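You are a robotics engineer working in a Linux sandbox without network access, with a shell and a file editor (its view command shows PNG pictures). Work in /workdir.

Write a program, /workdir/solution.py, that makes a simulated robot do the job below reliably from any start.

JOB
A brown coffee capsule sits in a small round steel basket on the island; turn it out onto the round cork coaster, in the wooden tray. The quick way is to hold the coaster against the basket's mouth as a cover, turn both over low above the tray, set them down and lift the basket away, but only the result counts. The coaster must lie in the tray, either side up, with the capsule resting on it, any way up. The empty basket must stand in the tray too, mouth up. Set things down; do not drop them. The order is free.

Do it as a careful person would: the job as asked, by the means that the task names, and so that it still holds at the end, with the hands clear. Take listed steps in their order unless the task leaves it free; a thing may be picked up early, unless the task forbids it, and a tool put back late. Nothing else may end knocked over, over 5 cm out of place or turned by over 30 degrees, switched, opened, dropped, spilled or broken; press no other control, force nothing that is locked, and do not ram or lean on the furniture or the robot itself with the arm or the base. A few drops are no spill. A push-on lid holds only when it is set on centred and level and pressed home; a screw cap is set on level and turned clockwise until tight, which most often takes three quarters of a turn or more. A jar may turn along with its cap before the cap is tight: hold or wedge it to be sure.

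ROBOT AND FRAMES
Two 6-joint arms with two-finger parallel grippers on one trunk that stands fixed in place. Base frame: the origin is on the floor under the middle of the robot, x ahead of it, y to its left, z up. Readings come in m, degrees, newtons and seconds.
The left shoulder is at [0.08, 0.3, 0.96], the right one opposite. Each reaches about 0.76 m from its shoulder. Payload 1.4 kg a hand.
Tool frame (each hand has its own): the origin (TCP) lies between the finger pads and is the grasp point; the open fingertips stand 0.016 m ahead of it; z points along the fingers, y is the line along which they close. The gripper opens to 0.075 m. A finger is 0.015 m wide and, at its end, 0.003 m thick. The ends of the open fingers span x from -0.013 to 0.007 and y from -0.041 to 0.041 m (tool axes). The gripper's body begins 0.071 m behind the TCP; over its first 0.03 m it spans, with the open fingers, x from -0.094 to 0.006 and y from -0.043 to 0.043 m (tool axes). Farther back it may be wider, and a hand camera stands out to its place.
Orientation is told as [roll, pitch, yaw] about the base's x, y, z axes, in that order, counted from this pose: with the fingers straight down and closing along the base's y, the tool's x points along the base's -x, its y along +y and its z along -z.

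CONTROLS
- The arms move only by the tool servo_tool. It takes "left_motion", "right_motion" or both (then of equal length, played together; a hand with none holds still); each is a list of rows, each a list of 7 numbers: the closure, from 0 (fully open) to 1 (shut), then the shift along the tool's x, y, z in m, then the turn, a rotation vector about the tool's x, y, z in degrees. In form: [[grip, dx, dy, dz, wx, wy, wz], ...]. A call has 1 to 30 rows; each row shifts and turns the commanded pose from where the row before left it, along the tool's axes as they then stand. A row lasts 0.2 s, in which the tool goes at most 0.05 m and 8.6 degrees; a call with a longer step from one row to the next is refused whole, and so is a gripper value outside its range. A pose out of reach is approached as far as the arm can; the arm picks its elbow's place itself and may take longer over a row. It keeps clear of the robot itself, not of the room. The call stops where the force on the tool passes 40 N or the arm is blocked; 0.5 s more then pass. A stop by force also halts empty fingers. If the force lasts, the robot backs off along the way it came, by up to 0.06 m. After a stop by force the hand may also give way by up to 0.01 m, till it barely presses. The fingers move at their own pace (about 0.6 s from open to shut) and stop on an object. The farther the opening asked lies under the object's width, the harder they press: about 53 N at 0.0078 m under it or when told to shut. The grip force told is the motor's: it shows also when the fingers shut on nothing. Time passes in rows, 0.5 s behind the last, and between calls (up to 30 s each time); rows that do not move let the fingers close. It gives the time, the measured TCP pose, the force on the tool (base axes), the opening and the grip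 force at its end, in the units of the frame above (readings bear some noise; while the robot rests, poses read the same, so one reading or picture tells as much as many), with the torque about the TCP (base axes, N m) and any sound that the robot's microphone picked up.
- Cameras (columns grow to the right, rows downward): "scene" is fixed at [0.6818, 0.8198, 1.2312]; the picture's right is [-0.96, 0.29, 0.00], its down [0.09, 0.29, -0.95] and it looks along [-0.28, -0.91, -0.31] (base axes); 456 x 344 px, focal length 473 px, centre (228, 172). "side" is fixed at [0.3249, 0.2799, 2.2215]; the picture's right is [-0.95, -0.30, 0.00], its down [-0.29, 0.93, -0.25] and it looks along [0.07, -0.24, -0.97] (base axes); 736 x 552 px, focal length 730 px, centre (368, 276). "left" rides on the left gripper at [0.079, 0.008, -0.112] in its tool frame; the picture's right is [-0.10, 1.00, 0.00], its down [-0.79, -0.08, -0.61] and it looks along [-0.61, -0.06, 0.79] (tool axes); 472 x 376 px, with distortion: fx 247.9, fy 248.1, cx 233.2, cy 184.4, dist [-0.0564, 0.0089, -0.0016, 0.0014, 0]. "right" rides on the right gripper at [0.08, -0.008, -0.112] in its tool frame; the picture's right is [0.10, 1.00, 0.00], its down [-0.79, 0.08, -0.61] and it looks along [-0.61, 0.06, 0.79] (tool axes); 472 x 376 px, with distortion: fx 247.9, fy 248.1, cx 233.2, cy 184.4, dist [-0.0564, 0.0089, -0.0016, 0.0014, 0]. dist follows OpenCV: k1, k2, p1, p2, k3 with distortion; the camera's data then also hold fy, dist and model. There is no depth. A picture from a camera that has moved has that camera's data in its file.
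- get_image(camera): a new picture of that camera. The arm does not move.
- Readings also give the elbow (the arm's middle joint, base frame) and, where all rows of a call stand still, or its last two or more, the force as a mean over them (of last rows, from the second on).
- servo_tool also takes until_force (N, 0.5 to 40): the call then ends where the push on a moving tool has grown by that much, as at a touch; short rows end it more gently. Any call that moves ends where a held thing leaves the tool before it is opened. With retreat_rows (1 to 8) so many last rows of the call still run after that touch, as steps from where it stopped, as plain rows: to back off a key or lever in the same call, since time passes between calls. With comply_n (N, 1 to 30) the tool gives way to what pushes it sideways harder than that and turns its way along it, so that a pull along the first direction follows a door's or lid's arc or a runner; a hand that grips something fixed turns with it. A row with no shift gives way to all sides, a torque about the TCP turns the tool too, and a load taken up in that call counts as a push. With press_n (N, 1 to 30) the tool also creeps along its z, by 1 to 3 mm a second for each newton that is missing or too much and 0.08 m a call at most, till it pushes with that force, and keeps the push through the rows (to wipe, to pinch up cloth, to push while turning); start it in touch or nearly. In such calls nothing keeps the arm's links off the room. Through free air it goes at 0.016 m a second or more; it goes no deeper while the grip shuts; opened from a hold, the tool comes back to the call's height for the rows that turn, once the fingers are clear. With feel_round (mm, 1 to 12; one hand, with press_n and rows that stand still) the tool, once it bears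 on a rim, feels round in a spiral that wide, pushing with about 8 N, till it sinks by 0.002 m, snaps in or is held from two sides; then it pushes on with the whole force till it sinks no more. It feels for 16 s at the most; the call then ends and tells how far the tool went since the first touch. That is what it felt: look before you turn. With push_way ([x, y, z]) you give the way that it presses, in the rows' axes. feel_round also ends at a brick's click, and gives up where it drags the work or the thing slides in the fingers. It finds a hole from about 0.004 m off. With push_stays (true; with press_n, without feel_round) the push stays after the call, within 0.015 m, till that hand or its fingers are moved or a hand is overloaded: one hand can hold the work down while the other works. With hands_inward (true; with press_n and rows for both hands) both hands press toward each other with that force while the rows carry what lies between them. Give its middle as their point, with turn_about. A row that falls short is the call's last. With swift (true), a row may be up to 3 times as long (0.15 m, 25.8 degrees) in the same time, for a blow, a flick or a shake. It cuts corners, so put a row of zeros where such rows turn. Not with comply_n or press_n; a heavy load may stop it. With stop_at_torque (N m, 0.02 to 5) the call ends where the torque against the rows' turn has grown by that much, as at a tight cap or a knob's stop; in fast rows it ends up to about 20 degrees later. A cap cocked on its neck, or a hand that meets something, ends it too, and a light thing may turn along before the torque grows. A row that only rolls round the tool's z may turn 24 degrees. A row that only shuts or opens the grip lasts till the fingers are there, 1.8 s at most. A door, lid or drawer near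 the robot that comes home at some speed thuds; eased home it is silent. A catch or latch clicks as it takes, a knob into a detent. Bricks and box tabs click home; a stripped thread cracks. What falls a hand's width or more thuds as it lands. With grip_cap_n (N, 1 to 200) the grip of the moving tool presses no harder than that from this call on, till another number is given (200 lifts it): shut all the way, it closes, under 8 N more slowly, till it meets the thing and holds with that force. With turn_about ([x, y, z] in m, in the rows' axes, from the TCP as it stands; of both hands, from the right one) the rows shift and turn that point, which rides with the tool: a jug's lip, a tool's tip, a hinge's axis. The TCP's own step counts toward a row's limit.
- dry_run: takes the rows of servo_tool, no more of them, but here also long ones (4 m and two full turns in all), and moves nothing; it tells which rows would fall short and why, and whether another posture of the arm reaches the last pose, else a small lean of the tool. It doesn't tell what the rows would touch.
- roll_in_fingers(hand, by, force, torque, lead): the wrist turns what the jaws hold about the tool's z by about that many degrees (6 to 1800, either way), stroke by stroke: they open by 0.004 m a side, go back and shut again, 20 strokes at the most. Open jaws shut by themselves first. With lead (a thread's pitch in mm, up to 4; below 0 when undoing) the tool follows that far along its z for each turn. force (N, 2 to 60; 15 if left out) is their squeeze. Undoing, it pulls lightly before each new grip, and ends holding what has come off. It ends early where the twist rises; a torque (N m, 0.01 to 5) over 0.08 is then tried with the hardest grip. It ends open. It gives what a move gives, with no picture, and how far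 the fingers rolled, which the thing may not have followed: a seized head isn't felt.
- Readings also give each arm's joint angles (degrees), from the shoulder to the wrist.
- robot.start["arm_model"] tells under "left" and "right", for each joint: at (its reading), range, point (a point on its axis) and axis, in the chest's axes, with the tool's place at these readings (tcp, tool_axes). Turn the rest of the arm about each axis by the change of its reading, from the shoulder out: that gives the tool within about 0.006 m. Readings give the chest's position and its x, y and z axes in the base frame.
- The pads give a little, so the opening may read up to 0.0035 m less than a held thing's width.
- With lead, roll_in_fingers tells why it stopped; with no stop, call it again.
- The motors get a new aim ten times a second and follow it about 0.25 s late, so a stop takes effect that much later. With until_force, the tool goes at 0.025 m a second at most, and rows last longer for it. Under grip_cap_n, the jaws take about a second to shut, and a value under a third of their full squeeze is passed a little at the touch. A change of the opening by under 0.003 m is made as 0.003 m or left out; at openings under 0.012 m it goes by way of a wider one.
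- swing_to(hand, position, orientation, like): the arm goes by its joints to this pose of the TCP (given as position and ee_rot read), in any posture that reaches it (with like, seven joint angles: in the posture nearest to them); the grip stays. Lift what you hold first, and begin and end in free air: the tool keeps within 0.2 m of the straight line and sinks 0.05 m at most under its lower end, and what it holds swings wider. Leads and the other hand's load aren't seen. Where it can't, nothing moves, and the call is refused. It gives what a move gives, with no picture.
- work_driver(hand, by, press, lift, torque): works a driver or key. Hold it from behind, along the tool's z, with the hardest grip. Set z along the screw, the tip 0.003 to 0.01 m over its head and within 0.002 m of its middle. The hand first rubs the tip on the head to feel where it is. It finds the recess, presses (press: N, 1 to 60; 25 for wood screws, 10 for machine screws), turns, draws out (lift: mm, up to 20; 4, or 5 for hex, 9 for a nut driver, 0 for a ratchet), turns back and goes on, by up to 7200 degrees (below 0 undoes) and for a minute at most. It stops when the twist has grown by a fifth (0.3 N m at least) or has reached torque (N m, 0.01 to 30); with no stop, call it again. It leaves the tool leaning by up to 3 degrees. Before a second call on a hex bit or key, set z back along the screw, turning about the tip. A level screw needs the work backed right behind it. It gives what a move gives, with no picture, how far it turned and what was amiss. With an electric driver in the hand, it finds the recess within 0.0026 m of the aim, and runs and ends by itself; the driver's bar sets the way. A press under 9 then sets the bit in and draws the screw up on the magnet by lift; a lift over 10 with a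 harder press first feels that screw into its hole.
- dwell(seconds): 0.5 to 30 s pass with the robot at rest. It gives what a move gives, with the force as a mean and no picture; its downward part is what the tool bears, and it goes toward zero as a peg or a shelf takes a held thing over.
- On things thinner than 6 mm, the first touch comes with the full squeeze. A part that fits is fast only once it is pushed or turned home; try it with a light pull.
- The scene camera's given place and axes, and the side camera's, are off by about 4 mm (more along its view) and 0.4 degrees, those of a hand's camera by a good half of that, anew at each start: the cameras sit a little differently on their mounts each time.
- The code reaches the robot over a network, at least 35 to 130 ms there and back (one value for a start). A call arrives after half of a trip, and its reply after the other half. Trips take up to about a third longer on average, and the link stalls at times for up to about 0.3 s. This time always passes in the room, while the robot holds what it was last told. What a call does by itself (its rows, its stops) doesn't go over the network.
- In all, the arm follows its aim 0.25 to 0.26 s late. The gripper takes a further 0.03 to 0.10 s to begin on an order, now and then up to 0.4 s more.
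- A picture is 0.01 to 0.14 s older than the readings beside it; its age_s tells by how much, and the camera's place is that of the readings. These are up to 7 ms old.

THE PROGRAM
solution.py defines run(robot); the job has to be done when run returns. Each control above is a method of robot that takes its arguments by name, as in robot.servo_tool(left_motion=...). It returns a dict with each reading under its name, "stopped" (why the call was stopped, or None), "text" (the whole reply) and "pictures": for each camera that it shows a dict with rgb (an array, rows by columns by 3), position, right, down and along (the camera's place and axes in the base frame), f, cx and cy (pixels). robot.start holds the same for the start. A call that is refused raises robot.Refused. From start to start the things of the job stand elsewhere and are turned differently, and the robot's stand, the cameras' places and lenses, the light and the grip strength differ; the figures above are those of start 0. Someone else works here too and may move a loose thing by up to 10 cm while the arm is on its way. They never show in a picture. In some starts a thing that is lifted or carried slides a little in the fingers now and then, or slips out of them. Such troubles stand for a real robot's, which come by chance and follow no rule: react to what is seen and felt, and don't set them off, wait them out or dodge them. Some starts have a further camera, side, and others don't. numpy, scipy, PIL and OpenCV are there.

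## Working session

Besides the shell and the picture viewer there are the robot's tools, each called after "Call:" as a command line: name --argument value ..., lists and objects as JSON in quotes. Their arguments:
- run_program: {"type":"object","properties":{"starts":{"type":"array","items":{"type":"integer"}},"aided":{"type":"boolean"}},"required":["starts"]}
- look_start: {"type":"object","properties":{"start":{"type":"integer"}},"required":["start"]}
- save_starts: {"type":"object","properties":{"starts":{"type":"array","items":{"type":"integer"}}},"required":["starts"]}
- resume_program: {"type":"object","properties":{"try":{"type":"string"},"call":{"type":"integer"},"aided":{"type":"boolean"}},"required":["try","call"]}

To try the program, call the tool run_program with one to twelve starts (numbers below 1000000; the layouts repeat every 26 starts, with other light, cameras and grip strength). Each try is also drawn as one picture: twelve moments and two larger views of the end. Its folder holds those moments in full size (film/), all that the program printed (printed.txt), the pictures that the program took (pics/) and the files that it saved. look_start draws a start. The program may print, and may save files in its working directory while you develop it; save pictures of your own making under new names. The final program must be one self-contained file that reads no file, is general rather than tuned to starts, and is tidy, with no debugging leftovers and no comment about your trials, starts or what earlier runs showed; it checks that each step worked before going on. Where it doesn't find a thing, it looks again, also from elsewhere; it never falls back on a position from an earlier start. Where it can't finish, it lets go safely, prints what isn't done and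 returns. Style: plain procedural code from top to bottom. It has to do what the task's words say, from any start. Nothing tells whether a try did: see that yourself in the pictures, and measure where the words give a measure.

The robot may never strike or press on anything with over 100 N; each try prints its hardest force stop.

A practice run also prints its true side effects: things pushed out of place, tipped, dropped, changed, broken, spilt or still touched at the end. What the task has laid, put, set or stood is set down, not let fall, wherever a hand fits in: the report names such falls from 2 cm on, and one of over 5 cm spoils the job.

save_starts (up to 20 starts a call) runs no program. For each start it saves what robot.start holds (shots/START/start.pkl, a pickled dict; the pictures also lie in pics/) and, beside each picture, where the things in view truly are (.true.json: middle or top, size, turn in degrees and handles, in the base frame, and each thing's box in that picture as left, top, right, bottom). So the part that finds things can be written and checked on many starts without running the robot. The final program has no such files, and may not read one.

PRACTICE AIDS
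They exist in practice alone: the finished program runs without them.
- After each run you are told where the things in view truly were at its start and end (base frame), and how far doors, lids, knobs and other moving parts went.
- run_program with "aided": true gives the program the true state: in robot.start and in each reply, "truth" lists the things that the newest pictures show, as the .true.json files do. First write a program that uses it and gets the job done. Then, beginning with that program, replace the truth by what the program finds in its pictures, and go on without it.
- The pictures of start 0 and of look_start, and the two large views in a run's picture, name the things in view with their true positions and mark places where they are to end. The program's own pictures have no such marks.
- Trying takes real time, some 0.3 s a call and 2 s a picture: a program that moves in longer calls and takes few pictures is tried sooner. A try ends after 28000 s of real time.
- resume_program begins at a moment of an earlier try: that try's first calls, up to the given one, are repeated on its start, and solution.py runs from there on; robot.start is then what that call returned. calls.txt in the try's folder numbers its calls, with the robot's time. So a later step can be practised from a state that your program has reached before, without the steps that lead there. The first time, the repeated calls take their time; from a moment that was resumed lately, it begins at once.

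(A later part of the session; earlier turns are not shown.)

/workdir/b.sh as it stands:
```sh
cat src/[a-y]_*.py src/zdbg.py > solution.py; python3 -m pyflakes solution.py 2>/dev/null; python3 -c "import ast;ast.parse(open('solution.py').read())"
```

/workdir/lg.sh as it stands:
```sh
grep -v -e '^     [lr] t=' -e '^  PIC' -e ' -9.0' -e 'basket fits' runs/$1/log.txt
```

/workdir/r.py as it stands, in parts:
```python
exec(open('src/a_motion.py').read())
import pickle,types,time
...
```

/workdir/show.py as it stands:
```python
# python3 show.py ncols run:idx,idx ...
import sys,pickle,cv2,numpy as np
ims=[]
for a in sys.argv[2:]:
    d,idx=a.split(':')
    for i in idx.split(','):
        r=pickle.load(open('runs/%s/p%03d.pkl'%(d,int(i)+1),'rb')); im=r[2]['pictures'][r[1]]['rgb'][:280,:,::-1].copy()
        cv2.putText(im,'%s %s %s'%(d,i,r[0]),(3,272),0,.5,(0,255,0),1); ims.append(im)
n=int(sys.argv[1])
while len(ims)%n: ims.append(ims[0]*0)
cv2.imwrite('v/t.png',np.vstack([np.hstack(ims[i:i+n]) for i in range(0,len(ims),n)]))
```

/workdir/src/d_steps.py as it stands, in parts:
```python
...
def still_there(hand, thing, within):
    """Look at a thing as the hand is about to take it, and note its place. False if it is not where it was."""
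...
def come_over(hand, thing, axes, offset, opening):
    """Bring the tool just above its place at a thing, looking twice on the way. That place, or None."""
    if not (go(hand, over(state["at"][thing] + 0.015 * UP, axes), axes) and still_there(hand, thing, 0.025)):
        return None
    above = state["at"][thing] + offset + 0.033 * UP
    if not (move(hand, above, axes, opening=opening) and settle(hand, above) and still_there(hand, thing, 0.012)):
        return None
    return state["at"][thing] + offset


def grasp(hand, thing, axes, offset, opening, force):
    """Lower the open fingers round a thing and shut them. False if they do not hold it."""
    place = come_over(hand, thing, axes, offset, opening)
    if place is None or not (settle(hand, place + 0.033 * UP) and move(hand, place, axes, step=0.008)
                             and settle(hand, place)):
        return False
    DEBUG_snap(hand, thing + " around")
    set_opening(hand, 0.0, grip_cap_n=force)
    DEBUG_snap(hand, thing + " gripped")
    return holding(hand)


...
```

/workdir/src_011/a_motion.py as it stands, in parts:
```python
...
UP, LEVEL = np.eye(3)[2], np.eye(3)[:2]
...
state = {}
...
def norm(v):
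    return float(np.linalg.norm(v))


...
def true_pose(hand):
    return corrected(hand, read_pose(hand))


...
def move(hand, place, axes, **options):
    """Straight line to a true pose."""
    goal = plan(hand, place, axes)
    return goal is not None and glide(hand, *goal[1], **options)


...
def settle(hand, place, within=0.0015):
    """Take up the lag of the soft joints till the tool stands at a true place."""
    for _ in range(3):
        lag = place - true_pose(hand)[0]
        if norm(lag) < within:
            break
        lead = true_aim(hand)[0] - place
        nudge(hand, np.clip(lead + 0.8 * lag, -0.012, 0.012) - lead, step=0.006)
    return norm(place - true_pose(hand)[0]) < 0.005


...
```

```bash
cd /workdir; sh lg.sh 012_start4 | cut -c1-130 | grep -v -e 'basket tray' -e 'basket island' -e 'coaster island'; for s in 0 2 5 7 9; do echo == $s; sh lg.sh 012_start$s | grep -e 'still' -e 'missing' -e sight -e 'coaster around' -e 'TEXT' | cut -c1-110; done
```

```text
 D edge 0.0706 0.3755 -0.042
 D tray [0.475 0.3   0.905] 0.7819 9
 D carry basket
 D still basket [-0.0008  0.0006  0.    ]
FOUND basket [ 0.5156 -0.0056  0.875 ] true [0.51, -0.02, 0.888] yaw -90.0 tilt 0
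 D still basket [0.0001 0.0005 0.    ]
FOUND basket [ 0.5157 -0.0051  0.875 ] true [0.51, -0.02, 0.888] yaw -90.0 tilt 0
SNAP basket around w 0.0246 true [0.51, -0.02, 0.888] yaw -90.0 tilt 0
SNAP basket gripped w 0.0042 true [0.506, -0.011, 0.889] yaw -107.0 tilt 1
SNAP basket lifted w 0.0042 true [0.504, -0.01, 0.954] yaw -107.0 tilt 1
SNAP basket carried w 0.0042 true [0.43, 0.196, 0.94] yaw -77.0 tilt 1
SNAP basket down w 0.0038 true [0.434, 0.196, 0.898] yaw -77.0 tilt 1
FOUND basket [0.4303 0.2091 0.884 ] true [0.434, 0.196, 0.897] yaw -77.0 tilt 0
 D carry coaster
 D still coaster [ 0.0003 -0.0018  0.    ]
FOUND coaster [ 0.5299 -0.1708  0.875 ] true [0.518, -0.184, 0.878] yaw -140.0 tilt 0
FOUND coaster [ 0.5534 -0.2288  0.875 ] true [0.538, -0.246, 0.878] yaw -139.0 tilt 0
 D still coaster [-0.0005 -0.0033  0.    ]
FOUND coaster [ 0.5529 -0.232   0.875 ] true [0.538, -0.246, 0.878] yaw -139.0 tilt 0
 D still coaster [-0.0023  0.0008  0.    ]
FOUND coaster [ 0.5506 -0.2312  0.875 ] true [0.538, -0.246, 0.878] yaw -139.0 tilt 0
SNAP coaster behind w 0.049 true [0.538, -0.246, 0.878] yaw -139.0 tilt 0
FOUND coaster [ 0.3955 -0.2409  0.875 ] true [0.379, -0.251, 0.878] yaw -134.0 tilt 0
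 D still coaster [-0.0001 -0.0002  0.    ]
FOUND coaster [ 0.3953 -0.2411  0.875 ] true [0.379, -0.251, 0.878] yaw -134.0 tilt 0
 D still coaster [-0.0019 -0.0016  0.    ]
FOUND coaster [ 0.3935 -0.2427  0.875 ] true [0.379, -0.251, 0.878] yaw -134.0 tilt 0
SNAP coaster behind w 0.049 true [0.379, -0.251, 0.878] yaw -134.0 tilt 0
FOUND coaster [ 0.3893 -0.2432  0.875 ] true [0.372, -0.253, 0.878] yaw -134.0 tilt 0
 D sight [-0.0091 -0.0058  0.0033] 0.6116
 D missing [ 0.0004  0.0001 -0.0011]
SNAP coaster around w 0.0448 true [0.372, -0.253, 0.878] yaw -134.0 tilt 0
SNAP coaster gripped w 0.0067 true [0.378, -0.258, 0.894] yaw -134.0 tilt 21
SNAP coaster inboard w 0.0067 true [0.447, -0.211, 0.903] yaw -133.0 tilt 28
SNAP coaster carried w 0.0067 true [0.493, 0.333, 0.956] yaw -96.0 tilt 29
SNAP coaster laid w 0.0067 true [0.498, 0.338, 0.916] yaw -94.0 tilt 36
SNAP coaster down w 0.0397 true [0.493, 0.336, 0.887] yaw -95.0 tilt 0
 D coaster tray [0.4845 0.3512 0.891 ] 0.3391 0.2524
FOUND coaster [0.4862 0.3502 0.884 ] true [0.493, 0.336, 0.887] yaw -95.0 tilt 0
 D carry capsule
 D capsule basket [0.4279 0.2108 0.914 ] 0.3512
 D still capsule [ 0.0023 -0.0005  0.004 ]
FOUND capsule [0.4326 0.2086 0.888 ] true [0.438, 0.196, 0.901] yaw -75.0 tilt 0
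 D capsule basket [0.4286 0.2105 0.914 ] 0.3536
 D still capsule [-0.0012 -0.0001  0.    ]
FOUND capsule [0.4314 0.2085 0.888 ] true [0.438, 0.196, 0.901] yaw -75.0 tilt 0
SNAP capsule around w 0.0403 true [0.438, 0.196, 0.901] yaw -75.0 tilt 0
SNAP capsule gripped w 0.025 true [0.438, 0.198, 0.901] yaw -75.0 tilt 0
SNAP capsule lifted w 0.025 true [0.436, 0.198, 0.934] yaw -75.0 tilt 1
SNAP capsule carried w 0.025 true [0.496, 0.336, 0.939] yaw -55.0 tilt 1
SNAP capsule down w 0.0253 true [0.499, 0.337, 0.904] yaw -55.0 tilt 0
 D capsule [0.4823 0.3519 0.903 ] 0.5866
FOUND capsule [0.487  0.3509 0.891 ] true [0.499, 0.337, 0.904] yaw -55.0 tilt 0
== 0
 D still basket [-0.0005  0.0003  0.    ]
 D still basket [-0.0001 -0.      0.    ]
 D still coaster [-0.0002 -0.0033  0.    ]
 D still coaster [-0.0012  0.0006  0.    ]
 D still coaster [ 0.0004 -0.0008  0.    ]
 D still coaster [-0.001  -0.0006  0.    ]
 D sight [0.001  0.0012 0.0048] 0.7274
 D missing [-0.0003  0.0008 -0.0011]
SNAP coaster around w 0.0448 true [0.422, -0.217, 0.878] yaw 170.0 tilt 0
 D still capsule [-0.0008  0.0018  0.004 ]
 D still capsule [-0.0015  0.0008  0.    ]
== 2
 D still basket [-0.0007  0.0003  0.    ]
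 D still basket [0.0003 0.0008 0.    ]
 D still coaster [0.0003 0.     0.    ]
 D still coaster [-0.001   0.0005  0.    ]
 D sight [ 0.0024 -0.0042  0.0072] 0.6904
 D missing [-0.0006  0.0003 -0.0007]
SNAP coaster around w 0.0455 true [0.376, -0.196, 0.878] yaw -10.0 tilt 0
 D still capsule [-0.0022  0.0005  0.004 ]
 D still capsule [-0.0008  0.0001  0.    ]
== 5
 D still basket [-0.0009 -0.0005  0.    ]
 D still basket [0.0003 0.0001 0.    ]
 D still coaster [0.0007 0.0002 0.    ]
 D still coaster None
 D still coaster [ 0.0003 -0.0013  0.    ]
 D still coaster [0.     0.0001 0.    ]
 D still coaster [0.0011 0.0003 0.    ]
 D still coaster [-0.002  -0.0008  0.    ]
 D sight [ 0.0056 -0.0029  0.0055] 0.6142
 D missing [ 0.0025  0.0018 -0.0005]
SNAP coaster around w 0.045 true [0.369, -0.215, 0.878] yaw 47.0 tilt 0
 D still capsule [-0.0002  0.0024  0.004 ]
 D still capsule [-0.0005  0.0002  0.    ]
== 7
 D still basket [-0.001   0.0004  0.    ]
 D still basket [-0.0006 -0.0006  0.    ]
 D still coaster [ 0.0007 -0.0003  0.    ]
 D still coaster [-0.0008  0.      0.    ]
 D sight [-0.002  -0.0098  0.0009] 0.7752
 D missing [-0.     -0.0006 -0.0002]
SNAP coaster around w 0.0448 true [0.425, -0.197, 0.878] yaw -60.0 tilt 0
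 D still capsule [-0.0041  0.0031  0.004 ]
 D still capsule [-0.0017  0.0009  0.    ]
== 9
 D still basket [ 0.0001 -0.001   0.    ]
 D still basket [-0.0003  0.0003  0.    ]
 D still coaster [0.0005 0.001  0.    ]
 D still coaster None
 D still coaster [0.0005 0.0006 0.    ]
 D still coaster [-0.001  -0.0004  0.    ]
 D sight [ 0.0036 -0.0044  0.0057] 0.7388
 D missing [ 0.0006 -0.0011  0.0006]
SNAP coaster around w 0.0447 true [0.365, -0.223, 0.878] yaw 61.0 tilt 0
 D still capsule [0.0005 0.0042 0.004 ]
 D still capsule [-0.0012  0.0004  0.    ]
```

View /workdir/runs/012_start4/film.png

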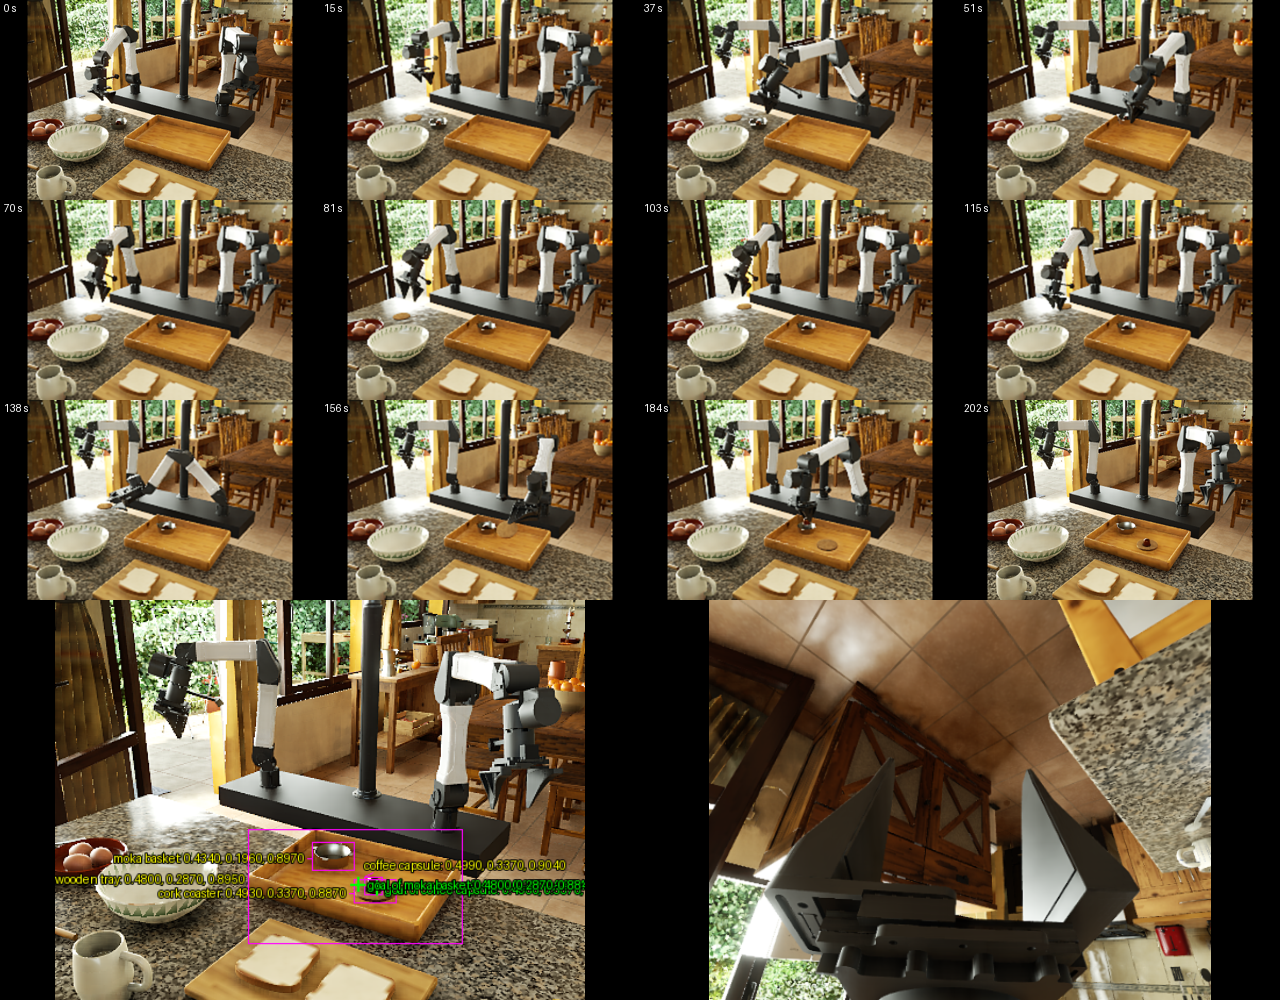

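```bash
cd /workdir; grep -n -A22 'carry coaster' runs/012_start4/log.txt | cut -c1-150 | head -30; grep -B8 'still coaster None' runs/012_start5/log.txt runs/012_start9/log.txt -h | cut -c1-150
```

```text
75: D carry coaster
76-     l t=66.7 p=[0.2404 0.521  1.0391] lag=[ 0.4  0.5 -0.5] w=0.0749 gf=0.0 
77-     r t=69.7 p=[ 0.4937 -0.1724  0.9757] lag=[-3.8 -1.4 -0.3] w=0.0749 gf=0.0 
78-  PIC 17 right 
79- D coaster island [ 0.5277 -0.169   0.882 ] 0.9741 0.4703
80- D still coaster [ 0.0003 -0.0018  0.    ]
81-FOUND coaster [ 0.5299 -0.1708  0.875 ] true [0.518, -0.184, 0.878] yaw -140.0 tilt 0
82-     r t=71.6 p=[ 0.57   -0.1698  0.9209] lag=[-5.2 -0.4  2.1] w=0.0493 gf=0.0 
83-     r t=72.4 p=[ 0.5759 -0.1681  0.9224] lag=[-2.7  0.4  3.7] w=0.0493 gf=0.0 
84-     r t=73.2 p=[ 0.5773 -0.1683  0.9229] lag=[0.  0.9 5.7] w=0.0493 gf=0.0 
85-     r t=74.0 p=[ 0.5743 -0.1687  0.9151] lag=[-0.7  0.9  0.2] w=0.0493 gf=0.0 
86-     r t=75.2 p=[ 0.5755 -0.1693  0.9741] lag=[1.2 0.5 3.9] w=0.0493 gf=0.1 
87-     r t=76.2 p=[ 0.5757 -0.1691  0.9741] lag=[1.4 0.7 3.9] w=0.0749 gf=0.0 
88-     r t=77.5 p=[ 0.5205 -0.1744  0.9737] lag=[ 2.7  0.4 -4.2] w=0.0749 gf=0.1 
89-  PIC 18 right 
90- D coaster island [ 0.5519 -0.2288  0.882 ] 0.9479 0.5501
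91-     r t=79.0 p=[ 0.5384 -0.2309  0.9816] lag=[-2.7  0.8  3.6] w=0.0749 gf=0.0 
92-  PIC 19 right 
93- D coaster island [ 0.5517 -0.229   0.882 ] 0.9578 0.5595
94-FOUND coaster [ 0.5534 -0.2288  0.875 ] true [0.538, -0.246, 0.878] yaw -139.0 tilt 0
95-     r t=80.6 p=[ 0.4984 -0.2318  0.9716] lag=[-0.6 -0.2 -6.6] w=0.0749 gf=0.1 
96-  PIC 20 right 
97- D coaster island [ 0.5494 -0.2308  0.882 ] 0.9721 0.5414
FOUND coaster [ 0.4796 -0.2275  0.875 ] true [0.468, -0.233, 0.878] yaw 53.0 tilt 0
     r t=79.0 p=[ 0.5233 -0.226   0.9221] lag=[-3.2  1.2  0.9] w=0.0493 gf=0.0 
     r t=80.0 p=[ 0.5279 -0.2268  0.9225] lag=[-1.   1.2  1.3] w=0.0493 gf=0.1 
     r t=80.8 p=[ 0.5287 -0.2273  0.9228] lag=[1.1 0.8 2. ] w=0.0493 gf=0.0 
     r t=81.6 p=[ 0.5277 -0.2273  0.9208] lag=[2.  0.6 0.6] w=0.0493 gf=0.1 
  PIC 18 right 
 D coaster island [ 0.4616 -0.2635  0.882 ] 0.2593 0.1137
 D coaster tray [ 0.2896 -0.4175  0.891 ] -9.0 0.0
 D still coaster None
--
 D coaster island [ 0.4804 -0.3057  0.882 ] 0.9937 0.6913
 D still coaster [0.0005 0.001  0.    ]
FOUND coaster [ 0.4809 -0.3067  0.875 ] true [0.476, -0.304, 0.878] yaw 59.0 tilt 0
     r t=81.3 p=[ 0.5014 -0.346   0.9244] lag=[-3.9  0.5  2.5] w=0.0487 gf=0.0 
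     r t=82.1 p=[ 0.5048 -0.3461  0.9217] lag=[-3.6  0.8  1.7] w=0.0487 gf=0.0 
  PIC 18 right 
 D coaster island [ 0.5629 -0.3727  0.882 ] 0.0206 0.0413
 D coaster tray [ 0.2909 -0.4967  0.891 ] -9.0 0.0
 D still coaster None
```

```bash
cd /workdir; python3 show.py 4 012_start5:17,18,19,21 012_start9:17,18,19,21; sh lg.sh 012_start5 | grep 'FOUND coaster'; sh lg.sh 012_start9 | grep 'FOUND coaster'
```

```text
FOUND coaster [ 0.4796 -0.2275  0.875 ] true [0.468, -0.233, 0.878] yaw 53.0 tilt 0
FOUND coaster [ 0.4796 -0.2275  0.875 ] true [0.43, -0.27, 0.878] yaw 54.0 tilt 0
FOUND coaster [ 0.4413 -0.2651  0.875 ] true [0.43, -0.27, 0.878] yaw 54.0 tilt 0
FOUND coaster [ 0.4415 -0.2664  0.875 ] true [0.43, -0.27, 0.878] yaw 54.0 tilt 0
FOUND coaster [ 0.4415 -0.2662  0.875 ] true [0.43, -0.27, 0.878] yaw 54.0 tilt 0
FOUND coaster [ 0.4364 -0.2091  0.875 ] true [0.426, -0.214, 0.878] yaw 50.0 tilt 0
FOUND coaster [ 0.4375 -0.2089  0.875 ] true [0.426, -0.214, 0.878] yaw 50.0 tilt 0
FOUND coaster [ 0.4355 -0.2097  0.875 ] true [0.426, -0.214, 0.878] yaw 50.0 tilt 0
FOUND coaster [ 0.3815 -0.2109  0.875 ] true [0.369, -0.215, 0.878] yaw 47.0 tilt 0
FOUND coaster [0.5016 0.2902 0.884 ] true [0.494, 0.284, 0.887] yaw 76.0 tilt 0
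FOUND coaster [ 0.4809 -0.3067  0.875 ] true [0.476, -0.304, 0.878] yaw 59.0 tilt 0
FOUND coaster [ 0.4809 -0.3067  0.875 ] true [0.444, -0.222, 0.878] yaw 59.0 tilt 0
FOUND coaster [ 0.4489 -0.225   0.875 ] true [0.444, -0.222, 0.878] yaw 59.0 tilt 0
FOUND coaster [ 0.4494 -0.2243  0.875 ] true [0.444, -0.222, 0.878] yaw 59.0 tilt 0
FOUND coaster [ 0.4484 -0.2248  0.875 ] true [0.444, -0.222, 0.878] yaw 59.0 tilt 0
FOUND coaster [ 0.3692 -0.2246  0.875 ] true [0.365, -0.223, 0.878] yaw 61.0 tilt 0
FOUND coaster [0.5395 0.2479 0.884 ] true [0.531, 0.249, 0.887] yaw 85.0 tilt 0
```

View /workdir/v/t.png

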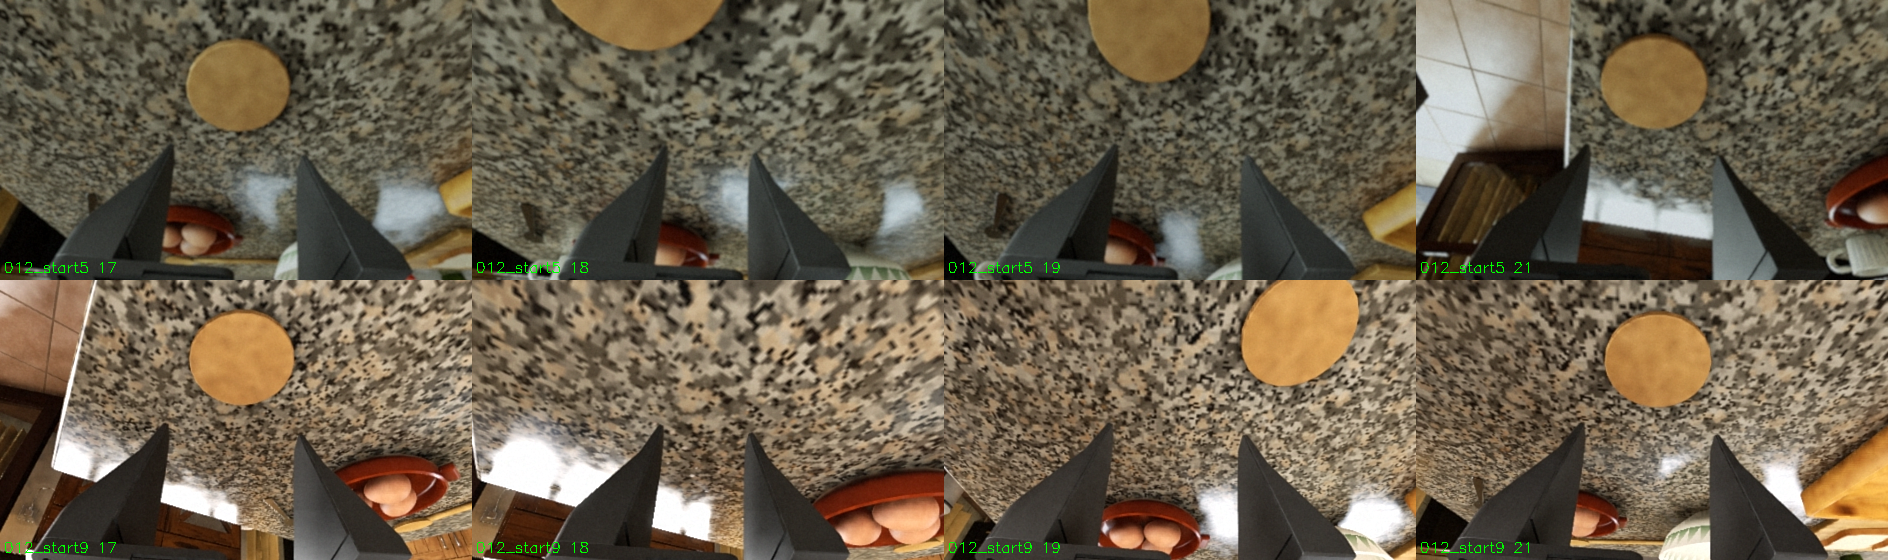

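```bash
cd /workdir; python3 - <<'E'
s=open('src/d_steps.py').read()
s=s.replace("""    if not (move(hand, above, axes, opening=opening) and settle(hand, above) and still_there(hand, thing, 0.012)):
        return None
    return state["at"][thing] + offset
""","""    if not (move(hand, above, axes, opening=opening) and still_there(hand, thing, 0.012)):
        return None
    settle(hand, state["at"][thing] + offset + 0.033 * UP, 0.002)
    return state["at"][thing] + offset
""")
s=s.replace("""    if place is None or not (settle(hand, place + 0.033 * UP) and move(hand, place, axes, step=0.008)
                             and settle(hand, place)):
""","""    if place is None or not (move(hand, place, axes, step=0.008) and settle(hand, place)):
""")
open('src/d_steps.py','w').write(s)
s=open('src/a_motion.py').read()
s=s.replace("return norm(place - true_pose(hand)[0]) < 0.005","return norm(place - true_pose(hand)[0]) < 0.007")
open('src/a_motion.py','w').write(s)
E
sh b.sh
```

```text
(no output)
```

Call:
run_program --starts '[11,14,17,18,20,21,22,23,24,32,34,36]' --aided true

```text
start 11: the program ran to its end; ended at 164 s after 134 calls; force stops 0; side effects: none; picture: runs/013_start11/film.png
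truly, at the start (base frame, m): cork coaster middle [0.454, -0.22, 0.878], turned -161.0 degrees; wooden tray top [0.427, 0.263, 0.884], turned 85.0 degrees; coffee capsule middle [0.46, -0.07, 0.892], turned -90.0 degrees; moka basket middle [0.46, -0.07, 0.888], turned -90.0 degrees; wooden tray middle [0.427, 0.263, 0.895], turned 85.0 degrees; egg middle [0.695, -0.323, 0.9], turned 157.0 degrees; egg middle [0.683, -0.267, 0.9], turned 167.0 degrees; earthenware dish middle [0.7, -0.29, 0.891], turned 85.0 degrees
truly, at the end (base frame, m): cork coaster middle [0.451, 0.306, 0.887], turned -121.0 degrees; wooden tray top [0.427, 0.263, 0.884], turned 85.0 degrees; coffee capsule middle [0.459, 0.305, 0.904], turned -61.0 degrees; moka basket middle [0.368, 0.179, 0.897], turned -71.0 degrees; wooden tray middle [0.427, 0.263, 0.895], turned 85.0 degrees
basket coaster capsule {'basket': np.True_, 'coaster': np.True_, 'capsule': True} 163.7

start 14: the program ran to its end; ended at 169 s after 134 calls; force stops 0; side effects: none; picture: runs/013_start14/film.png
truly, at the start (base frame, m): cork coaster middle [0.474, -0.228, 0.878], turned -123.0 degrees; wooden tray top [0.51, 0.25, 0.884], turned -90.0 degrees; coffee capsule middle [0.51, -0.07, 0.892], turned -90.0 degrees; moka basket middle [0.51, -0.07, 0.888], turned -90.0 degrees; wooden tray middle [0.51, 0.25, 0.895], turned -90.0 degrees; egg middle [0.733, -0.267, 0.9], turned 167.0 degrees; egg middle [0.745, -0.323, 0.9], turned 157.0 degrees; earthenware dish middle [0.75, -0.29, 0.891], turned 85.0 degrees
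truly, at the end (base frame, m): cork coaster middle [0.53, 0.294, 0.887], turned -88.0 degrees; wooden tray top [0.51, 0.25, 0.884], turned -90.0 degrees; coffee capsule middle [0.536, 0.288, 0.904], turned -58.0 degrees; moka basket middle [0.458, 0.157, 0.897], turned -76.0 degrees; wooden tray middle [0.51, 0.25, 0.895], turned -90.0 degrees
basket coaster capsule {'basket': np.True_, 'coaster': np.True_, 'capsule': True} 168.8

start 17: the program ran to its end; ended at 169 s after 136 calls; force stops 0; side effects: none; picture: runs/013_start17/film.png
truly, at the start (base frame, m): cork coaster middle [0.475, -0.242, 0.878], turned 40.0 degrees; wooden tray top [0.51, 0.25, 0.884], turned -90.0 degrees; coffee capsule middle [0.51, -0.07, 0.892], turned -90.0 degrees; moka basket middle [0.51, -0.07, 0.888], turned -90.0 degrees; wooden tray middle [0.51, 0.25, 0.895], turned -90.0 degrees; egg middle [0.733, -0.267, 0.9], turned 167.0 degrees; egg middle [0.745, -0.323, 0.9], turned 157.0 degrees; earthenware dish middle [0.75, -0.29, 0.891], turned 85.0 degrees
truly, at the end (base frame, m): cork coaster middle [0.524, 0.292, 0.887], turned 75.0 degrees; wooden tray top [0.51, 0.25, 0.884], turned -90.0 degrees; coffee capsule middle [0.528, 0.288, 0.904], turned -47.0 degrees; moka basket middle [0.453, 0.157, 0.897], turned -76.0 degrees; wooden tray middle [0.51, 0.25, 0.895], turned -90.0 degrees
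basket coaster capsule {'basket': np.True_, 'coaster': np.True_, 'capsule': True} 169.1

start 18: the program ran to its end; ended at 192 s after 154 calls; force stops 0; side effects: none; picture: runs/013_start18/film.png
truly, at the start (base frame, m): cork coaster middle [0.584, -0.231, 0.878], turned 0.0 degrees; wooden tray top [0.49, 0.216, 0.884], turned -83.0 degrees; coffee capsule middle [0.51, -0.07, 0.892], turned -90.0 degrees; moka basket middle [0.51, -0.07, 0.888], turned -90.0 degrees; wooden tray middle [0.49, 0.216, 0.895], turned -83.0 degrees; egg middle [0.733, -0.267, 0.9], turned 167.0 degrees; egg middle [0.745, -0.323, 0.9], turned 157.0 degrees; earthenware dish middle [0.75, -0.29, 0.891], turned 85.0 degrees
truly, at the end (base frame, m): cork coaster middle [0.505, 0.257, 0.887], turned 40.0 degrees; wooden tray top [0.49, 0.216, 0.884], turned -83.0 degrees; coffee capsule middle [0.512, 0.254, 0.904], turned -70.0 degrees; moka basket middle [0.444, 0.121, 0.897], turned -89.0 degrees; wooden tray middle [0.49, 0.216, 0.895], turned -83.0 degrees
basket coaster capsule {'basket': np.True_, 'coaster': np.True_, 'capsule': True} 191.6

start 20: the program crashed; ended at 76 s after 56 calls; force stops 0; side effects: none; picture: runs/013_start20/film.png
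truly, at the start (base frame, m): cork coaster middle [0.57, -0.274, 0.878], turned -55.0 degrees; wooden tray top [0.51, 0.2, 0.884], turned -90.0 degrees; coffee capsule middle [0.51, -0.12, 0.892], turned -90.0 degrees; moka basket middle [0.51, -0.12, 0.888], turned -90.0 degrees; wooden tray middle [0.51, 0.2, 0.895], turned -90.0 degrees; egg middle [0.733, -0.317, 0.9], turned 167.0 degrees; egg middle [0.745, -0.373, 0.9], turned 157.0 degrees; earthenware dish middle [0.75, -0.34, 0.891], turned 85.0 degrees
truly, at the end (base frame, m): cork coaster middle [0.644, -0.218, 0.878], turned -55.0 degrees; wooden tray top [0.51, 0.2, 0.884], turned -90.0 degrees; coffee capsule middle [0.451, 0.106, 0.901], turned -99.0 degrees; moka basket middle [0.452, 0.105, 0.897], turned -99.0 degrees; egg middle [0.733, -0.317, 0.9], turned 167.0 degrees; earthenware dish middle [0.75, -0.34, 0.891], turned 85.0 degrees; egg middle [0.745, -0.373, 0.9], turned 157.0 degrees; egg middle [0.782, -0.325, 0.901], turned -50.0 degrees; teaspoon middle [0.73, -0.5, 0.877], turned -21.0 degrees; wide mixing bowl middle [0.77, -0.07, 0.913], turned -90.0 degrees; long wooden spoon middle [0.95, -0.26, 0.881], turned -80.0 degrees; blue-rimmed coffee cup middle [0.892, -0.517, 0.906], turned -115.0 degrees; wooden tray middle [0.51, 0.2, 0.895], turned -90.0 degrees
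basket coaster Traceback (most recent call last):
  File "<frozen runpy>", line 203, in _run_module_as_main
  File "<frozen runpy>", line 88, in _run_code
  File "solution.py", line 1012, in run
    if achieve("basket", carry_basket) and achieve("coaster", carry_coaster):
                                           ~~~~~~~^^^^^^^^^^^^^^^^^^^^^^^^^^
  File "solution.py", line 1003, in achieve
    step()
    ~~~~^^
  File "solution.py", line 962, in carry_coaster
    if not coaster_to_edge():
           ~~~~~~~~~~~~~~~^^
  File "solution.py", line 883, in coaster_to_edge
    locate("coaster")
    ~~~~~~^^^^^^^^^^^
  File "solution.py", line 732, in locate
    found = finder(look_at(last), last)
  File "solution.py", line 556, in find_coaster
    foot, edge = fit_outline(views, "wood", at_height(centre, TOP), circle(COASTER_R), (0, COASTER_H), 0.009 * LEVEL)
                 ~~~~~~~~~~~^^^^^^^^^^^^^^^^^^^^^^^^^^^^^^^^^^^^^^^^^^^^^^^^^^^^^^^^^^^^^^^^^^^^^^^^^^^^^^^^^^^^^^^^^
  File "solution.py", line 499, in fit_outline
    foot, score = best_cell(feet, total / np.maximum(count, 0.8 * count.max()))
                                                                  ^^^^^^^^^
AttributeError: 'float' object has no attribute 'max'

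start 21: the program ran to its end; ended at 196 s after 162 calls; force stops 0; side effects: none; picture: runs/013_start21/film.png
truly, at the start (base frame, m): cork coaster middle [0.479, -0.194, 0.878], turned 71.0 degrees; wooden tray top [0.482, 0.222, 0.884], turned 90.0 degrees; coffee capsule middle [0.51, -0.07, 0.892], turned -90.0 degrees; moka basket middle [0.51, -0.07, 0.888], turned -90.0 degrees; wooden tray middle [0.482, 0.222, 0.895], turned 90.0 degrees; egg middle [0.733, -0.267, 0.9], turned 167.0 degrees; egg middle [0.745, -0.323, 0.9], turned 157.0 degrees; earthenware dish middle [0.75, -0.29, 0.891], turned 85.0 degrees
truly, at the end (base frame, m): cork coaster middle [0.497, 0.269, 0.887], turned 106.0 degrees; wooden tray top [0.482, 0.222, 0.884], turned 90.0 degrees; coffee capsule middle [0.502, 0.263, 0.904], turned -80.0 degrees; moka basket middle [0.433, 0.128, 0.897], turned -91.0 degrees; wooden tray middle [0.482, 0.222, 0.895], turned 90.0 degrees
basket coaster capsule {'basket': np.True_, 'coaster': np.True_, 'capsule': True} 196.2

start 22: the program ran to its end; ended at 236 s after 210 calls; force stops 0; side effects: none; picture: runs/013_start22/film.png
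truly, at the start (base frame, m): cork coaster middle [0.547, -0.254, 0.878], turned -157.0 degrees; wooden tray top [0.489, 0.27, 0.884], turned 83.0 degrees; coffee capsule middle [0.51, -0.07, 0.892], turned -90.0 degrees; moka basket middle [0.51, -0.07, 0.888], turned -90.0 degrees; wooden tray middle [0.489, 0.27, 0.895], turned 83.0 degrees; egg middle [0.733, -0.267, 0.9], turned 167.0 degrees; egg middle [0.745, -0.323, 0.9], turned 157.0 degrees; earthenware dish middle [0.75, -0.29, 0.891], turned 85.0 degrees
truly, at the end (base frame, m): cork coaster middle [0.511, 0.316, 0.887], turned -120.0 degrees; wooden tray top [0.489, 0.27, 0.884], turned 83.0 degrees; coffee capsule middle [0.519, 0.312, 0.904], turned -54.0 degrees; moka basket middle [0.426, 0.185, 0.897], turned -76.0 degrees; wooden tray middle [0.489, 0.27, 0.895], turned 83.0 degrees
basket coaster capsule {'basket': np.True_, 'coaster': np.True_, 'capsule': True} 236.1

start 23: the program ran to its end; ended at 196 s after 164 calls; force stops 0; side effects: none; picture: runs/013_start23/film.png
truly, at the start (base frame, m): cork coaster middle [0.491, -0.211, 0.878], turned -173.0 degrees; wooden tray top [0.476, 0.261, 0.884], turned -81.0 degrees; coffee capsule middle [0.51, -0.07, 0.892], turned -90.0 degrees; moka basket middle [0.51, -0.07, 0.888], turned -90.0 degrees; wooden tray middle [0.476, 0.261, 0.895], turned -81.0 degrees; egg middle [0.733, -0.267, 0.9], turned 167.0 degrees; egg middle [0.745, -0.323, 0.9], turned 157.0 degrees; earthenware dish middle [0.75, -0.29, 0.891], turned 85.0 degrees
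truly, at the end (base frame, m): cork coaster middle [0.498, 0.305, 0.887], turned -138.0 degrees; wooden tray top [0.476, 0.261, 0.884], turned -82.0 degrees; coffee capsule middle [0.505, 0.302, 0.904], turned -53.0 degrees; moka basket middle [0.44, 0.163, 0.897], turned -69.0 degrees; wooden tray middle [0.476, 0.261, 0.895], turned -82.0 degrees
basket coaster capsule {'basket': np.True_, 'coaster': np.True_, 'capsule': True} 196.2

start 24: the program ran to its end; ended at 172 s after 129 calls; force stops 0; side effects: none; picture: runs/013_start24/film.png
truly, at the start (base frame, m): cork coaster middle [0.559, -0.223, 0.878], turned -101.0 degrees; wooden tray top [0.482, 0.259, 0.884], turned -92.0 degrees; coffee capsule middle [0.51, -0.07, 0.892], turned -90.0 degrees; moka basket middle [0.51, -0.07, 0.888], turned -90.0 degrees; wooden tray middle [0.482, 0.259, 0.895], turned -92.0 degrees; egg middle [0.733, -0.267, 0.9], turned 167.0 degrees; egg middle [0.745, -0.323, 0.9], turned 157.0 degrees; earthenware dish middle [0.75, -0.29, 0.891], turned 85.0 degrees
truly, at the end (base frame, m): cork coaster middle [0.507, 0.309, 0.887], turned -68.0 degrees; wooden tray top [0.482, 0.259, 0.884], turned -92.0 degrees; coffee capsule middle [0.515, 0.304, 0.904], turned -69.0 degrees; moka basket middle [0.429, 0.166, 0.897], turned -94.0 degrees; wooden tray middle [0.482, 0.259, 0.895], turned -92.0 degrees
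basket coaster capsule {'basket': np.True_, 'coaster': np.True_, 'capsule': True} 171.9

start 32: the program ran to its end; ended at 188 s after 146 calls; force stops 0; side effects: none; picture: runs/013_start32/film.png
truly, at the start (base frame, m): cork coaster middle [0.485, -0.188, 0.878], turned -58.0 degrees; wooden tray top [0.429, 0.196, 0.884], turned 79.0 degrees; coffee capsule middle [0.46, -0.07, 0.892], turned -90.0 degrees; moka basket middle [0.46, -0.07, 0.888], turned -90.0 degrees; wooden tray middle [0.429, 0.196, 0.895], turned 79.0 degrees; egg middle [0.695, -0.323, 0.9], turned 157.0 degrees; egg middle [0.683, -0.267, 0.9], turned 167.0 degrees; earthenware dish middle [0.7, -0.29, 0.891], turned 85.0 degrees; egg middle [0.732, -0.275, 0.901], turned -50.0 degrees
truly, at the end (base frame, m): cork coaster middle [0.45, 0.242, 0.887], turned -40.0 degrees; wooden tray top [0.429, 0.196, 0.884], turned 78.0 degrees; coffee capsule middle [0.455, 0.236, 0.904], turned -58.0 degrees; moka basket middle [0.361, 0.115, 0.897], turned -84.0 degrees; wooden tray middle [0.429, 0.196, 0.895], turned 78.0 degrees
basket coaster capsule {'basket': np.True_, 'coaster': np.True_, 'capsule': True} 187.7

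start 34: the program ran to its end; ended at 178 s after 148 calls; force stops 0; side effects: none; picture: runs/013_start34/film.png
truly, at the start (base frame, m): cork coaster middle [0.515, -0.183, 0.878], turned 5.0 degrees; wooden tray top [0.526, 0.31, 0.884], turned -100.0 degrees; coffee capsule middle [0.56, -0.02, 0.892], turned -90.0 degrees; moka basket middle [0.56, -0.02, 0.888], turned -90.0 degrees; wooden tray middle [0.526, 0.31, 0.895], turned -100.0 degrees
truly, at the end (base frame, m): cork coaster middle [0.544, 0.361, 0.887], turned 47.0 degrees; wooden tray top [0.526, 0.31, 0.884], turned -100.0 degrees; coffee capsule middle [0.553, 0.359, 0.904], turned -55.0 degrees; moka basket middle [0.456, 0.233, 0.897], turned -68.0 degrees; wooden tray middle [0.526, 0.31, 0.895], turned -100.0 degrees
basket basket coaster capsule {'basket': np.True_, 'coaster': np.True_, 'capsule': True} 177.5

start 36: the program ran to its end; ended at 194 s after 162 calls; force stops 0; side effects: none; picture: runs/013_start36/film.png
truly, at the start (base frame, m): cork coaster middle [0.425, -0.244, 0.878], turned -22.0 degrees; wooden tray top [0.488, 0.229, 0.884], turned -98.0 degrees; coffee capsule middle [0.51, -0.07, 0.892], turned -90.0 degrees; moka basket middle [0.51, -0.07, 0.888], turned -90.0 degrees; wooden tray middle [0.488, 0.229, 0.895], turned -98.0 degrees; egg middle [0.733, -0.267, 0.9], turned 167.0 degrees; egg middle [0.745, -0.323, 0.9], turned 157.0 degrees; earthenware dish middle [0.75, -0.29, 0.891], turned 85.0 degrees
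truly, at the end (base frame, m): cork coaster middle [0.497, 0.275, 0.887], turned 16.0 degrees; wooden tray top [0.488, 0.229, 0.884], turned -98.0 degrees; coffee capsule middle [0.5, 0.27, 0.904], turned -74.0 degrees; moka basket middle [0.421, 0.139, 0.897], turned -90.0 degrees; wooden tray middle [0.488, 0.229, 0.895], turned -98.0 degrees
basket coaster capsule {'basket': np.True_, 'coaster': np.True_, 'capsule': True} 193.8
```

```bash
cd /workdir; cat > sm.py <<'E'
# python3 sm.py 'run globs' : one line per run with the events
import sys,re,glob,numpy as np
for d in sorted(sum([glob.glob('runs/'+p) for p in sys.argv[1].split()],[])):
    ev=[]; last={}; pulled=False; held={}
    for l in open(d+'/log.txt'):
        m=re.search(r'true \[([^\]]*)\] yaw (\S+) tilt (\S+)',l); w=l.split()
        if l.startswith(' D carry'): ev.append('|'+w[2])
        if 'TEXT' in l or 'TRAY' in l: ev.append(l.strip()[:80])
        if re.match(r'     [lr] t=',l) and l.split('gf=')[1].split()[1:]: ev.append('STOP '+' '.join(l.split('gf=')[1].split()[1:])[:70])
        if l.startswith(' D still') and 'None' in l: ev.append('lost')
        if l.startswith(' D sight'): ev.append('sight %s'%w[-1][:4])
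        if l.startswith('FOUND') and w[2]=='None': ev.append('NONE '+w[1])
        if m:
            th=w[1]; p=np.array(eval(m.group(1)))
            if l.startswith('SNAP'):
                if w[2]=='behind': pulled=True; ev.append('pull')
                if w[2]=='around' and th=='coaster': ev.append('x%.0f'%(((p[0]-.31+.01)%.05-.01)*1e3))
                if w[2]=='gripped': ev.append('grip w%.1f d%.0f'%(float(w[4])*1e3,np.linalg.norm((p-last[th])[:2])*1e3))
                if w[2] in('lifted','carried','inboard','laid','down'):
                    ex={'basket':0,'capsule':0,'coaster':{'inboard':27,'carried':29,'laid':36,'down':0}.get(w[2],0)}[th]
                    if abs(float(m.group(3))-ex)>4: ev.append('%s tilt %s'%(w[2],m.group(3)))
            elif th in last and np.linalg.norm((p-last[th])[:2])>.015 and not pulled and not(th=='capsule' and last[th][1]<0): ev.append('MOVED %s %s'%(th,(p-last[th])[:2].round(3)))
            if l.startswith('FOUND'): pulled=False
            last[th]=p
    print(d[5:],'; '.join(ev))
E
python3 sm.py '012_* 013_*'
```

```text
012_start0 |basket; grip w6.5 d5; |coaster; pull; pull; sight 0.72; x12; grip w6.8 d5; |capsule; grip w27.4 d1
012_start2 |basket; grip w5.9 d2; |coaster; pull; sight 0.69; x16; grip w6.3 d7; |capsule; grip w26.1 d1
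012_start4 |basket; grip w4.2 d10; |coaster; MOVED coaster [ 0.02  -0.062]; pull; pull; sight 0.61; x12; grip w6.7 d8; |capsule; grip w25.0 d2
012_start5 |basket; grip w6.0 d7; |coaster; lost; MOVED coaster [-0.038 -0.037]; pull; pull; sight 0.61; x9; grip w6.0 d8; |capsule; grip w27.5 d1
012_start7 |basket; grip w6.5 d5; |coaster; pull; sight 0.77; x15; grip w6.1 d7; |capsule; grip w25.5 d2
012_start9 |basket; grip w3.4 d10; |coaster; lost; MOVED coaster [-0.032  0.082]; pull; sight 0.73; x5; grip w6.7 d7; |capsule; grip w25.8 d1
013_start11 |basket; grip w6.0 d0; |coaster; pull; sight 0.68; x11; grip w6.1 d9; |capsule; grip w26.9 d1
013_start14 |basket; grip w5.5 d5; |coaster; pull; sight 0.88; x11; grip w6.0 d6; |capsule; grip w26.0 d2
013_start17 |basket; grip w5.3 d5; |coaster; pull; sight 0.66; x13; grip w6.2 d9; |capsule; grip w26.6 d0
013_start18 |basket; grip w6.7 d6; |coaster; pull; pull; sight 0.61; x12; grip w6.3 d5; |capsule; grip w24.4 d1
013_start20 |basket; grip w5.4 d6; |coaster; MOVED coaster [0.074 0.056]
013_start21 |basket; grip w6.1 d4; |coaster; MOVED coaster [ 0.026 -0.051]; pull; pull; sight 0.67; x13; grip w6.1 d5; |capsule; grip w27.5 d2
013_start22 |basket; grip w4.6 d6; |coaster; MOVED coaster [0.015 0.018]; pull; lost; pull; pull; pull; sight 0.75; x15; grip w6.2 d6; |capsule; grip w27.1 d0
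013_start23 |basket; grip w6.6 d3; |coaster; MOVED coaster [ 0.009 -0.06 ]; pull; pull; sight 0.84; x11; grip w6.6 d4; |capsule; grip w27.3 d1
013_start24 |basket; grip w5.6 d6; |coaster; pull; sight 0.63; x11; grip w6.8 d7; |capsule; grip w26.4 d1
013_start32 |basket; grip w6.4 d6; |coaster; lost; MOVED coaster [-0.086 -0.05 ]; pull; sight 0.78; x15; grip w6.0 d6; |capsule; grip w25.6 d0
013_start34 |basket; |basket; grip w4.7 d9; |coaster; pull; sight 0.65; x12; grip w6.1 d8; |capsule; grip w25.6 d2
013_start36 |basket; grip w5.9 d4; |coaster; MOVED coaster [ 0.026 -0.052]; pull; pull; sight 0.69; x10; grip w6.1 d6; |capsule; grip w26.3 d2
```

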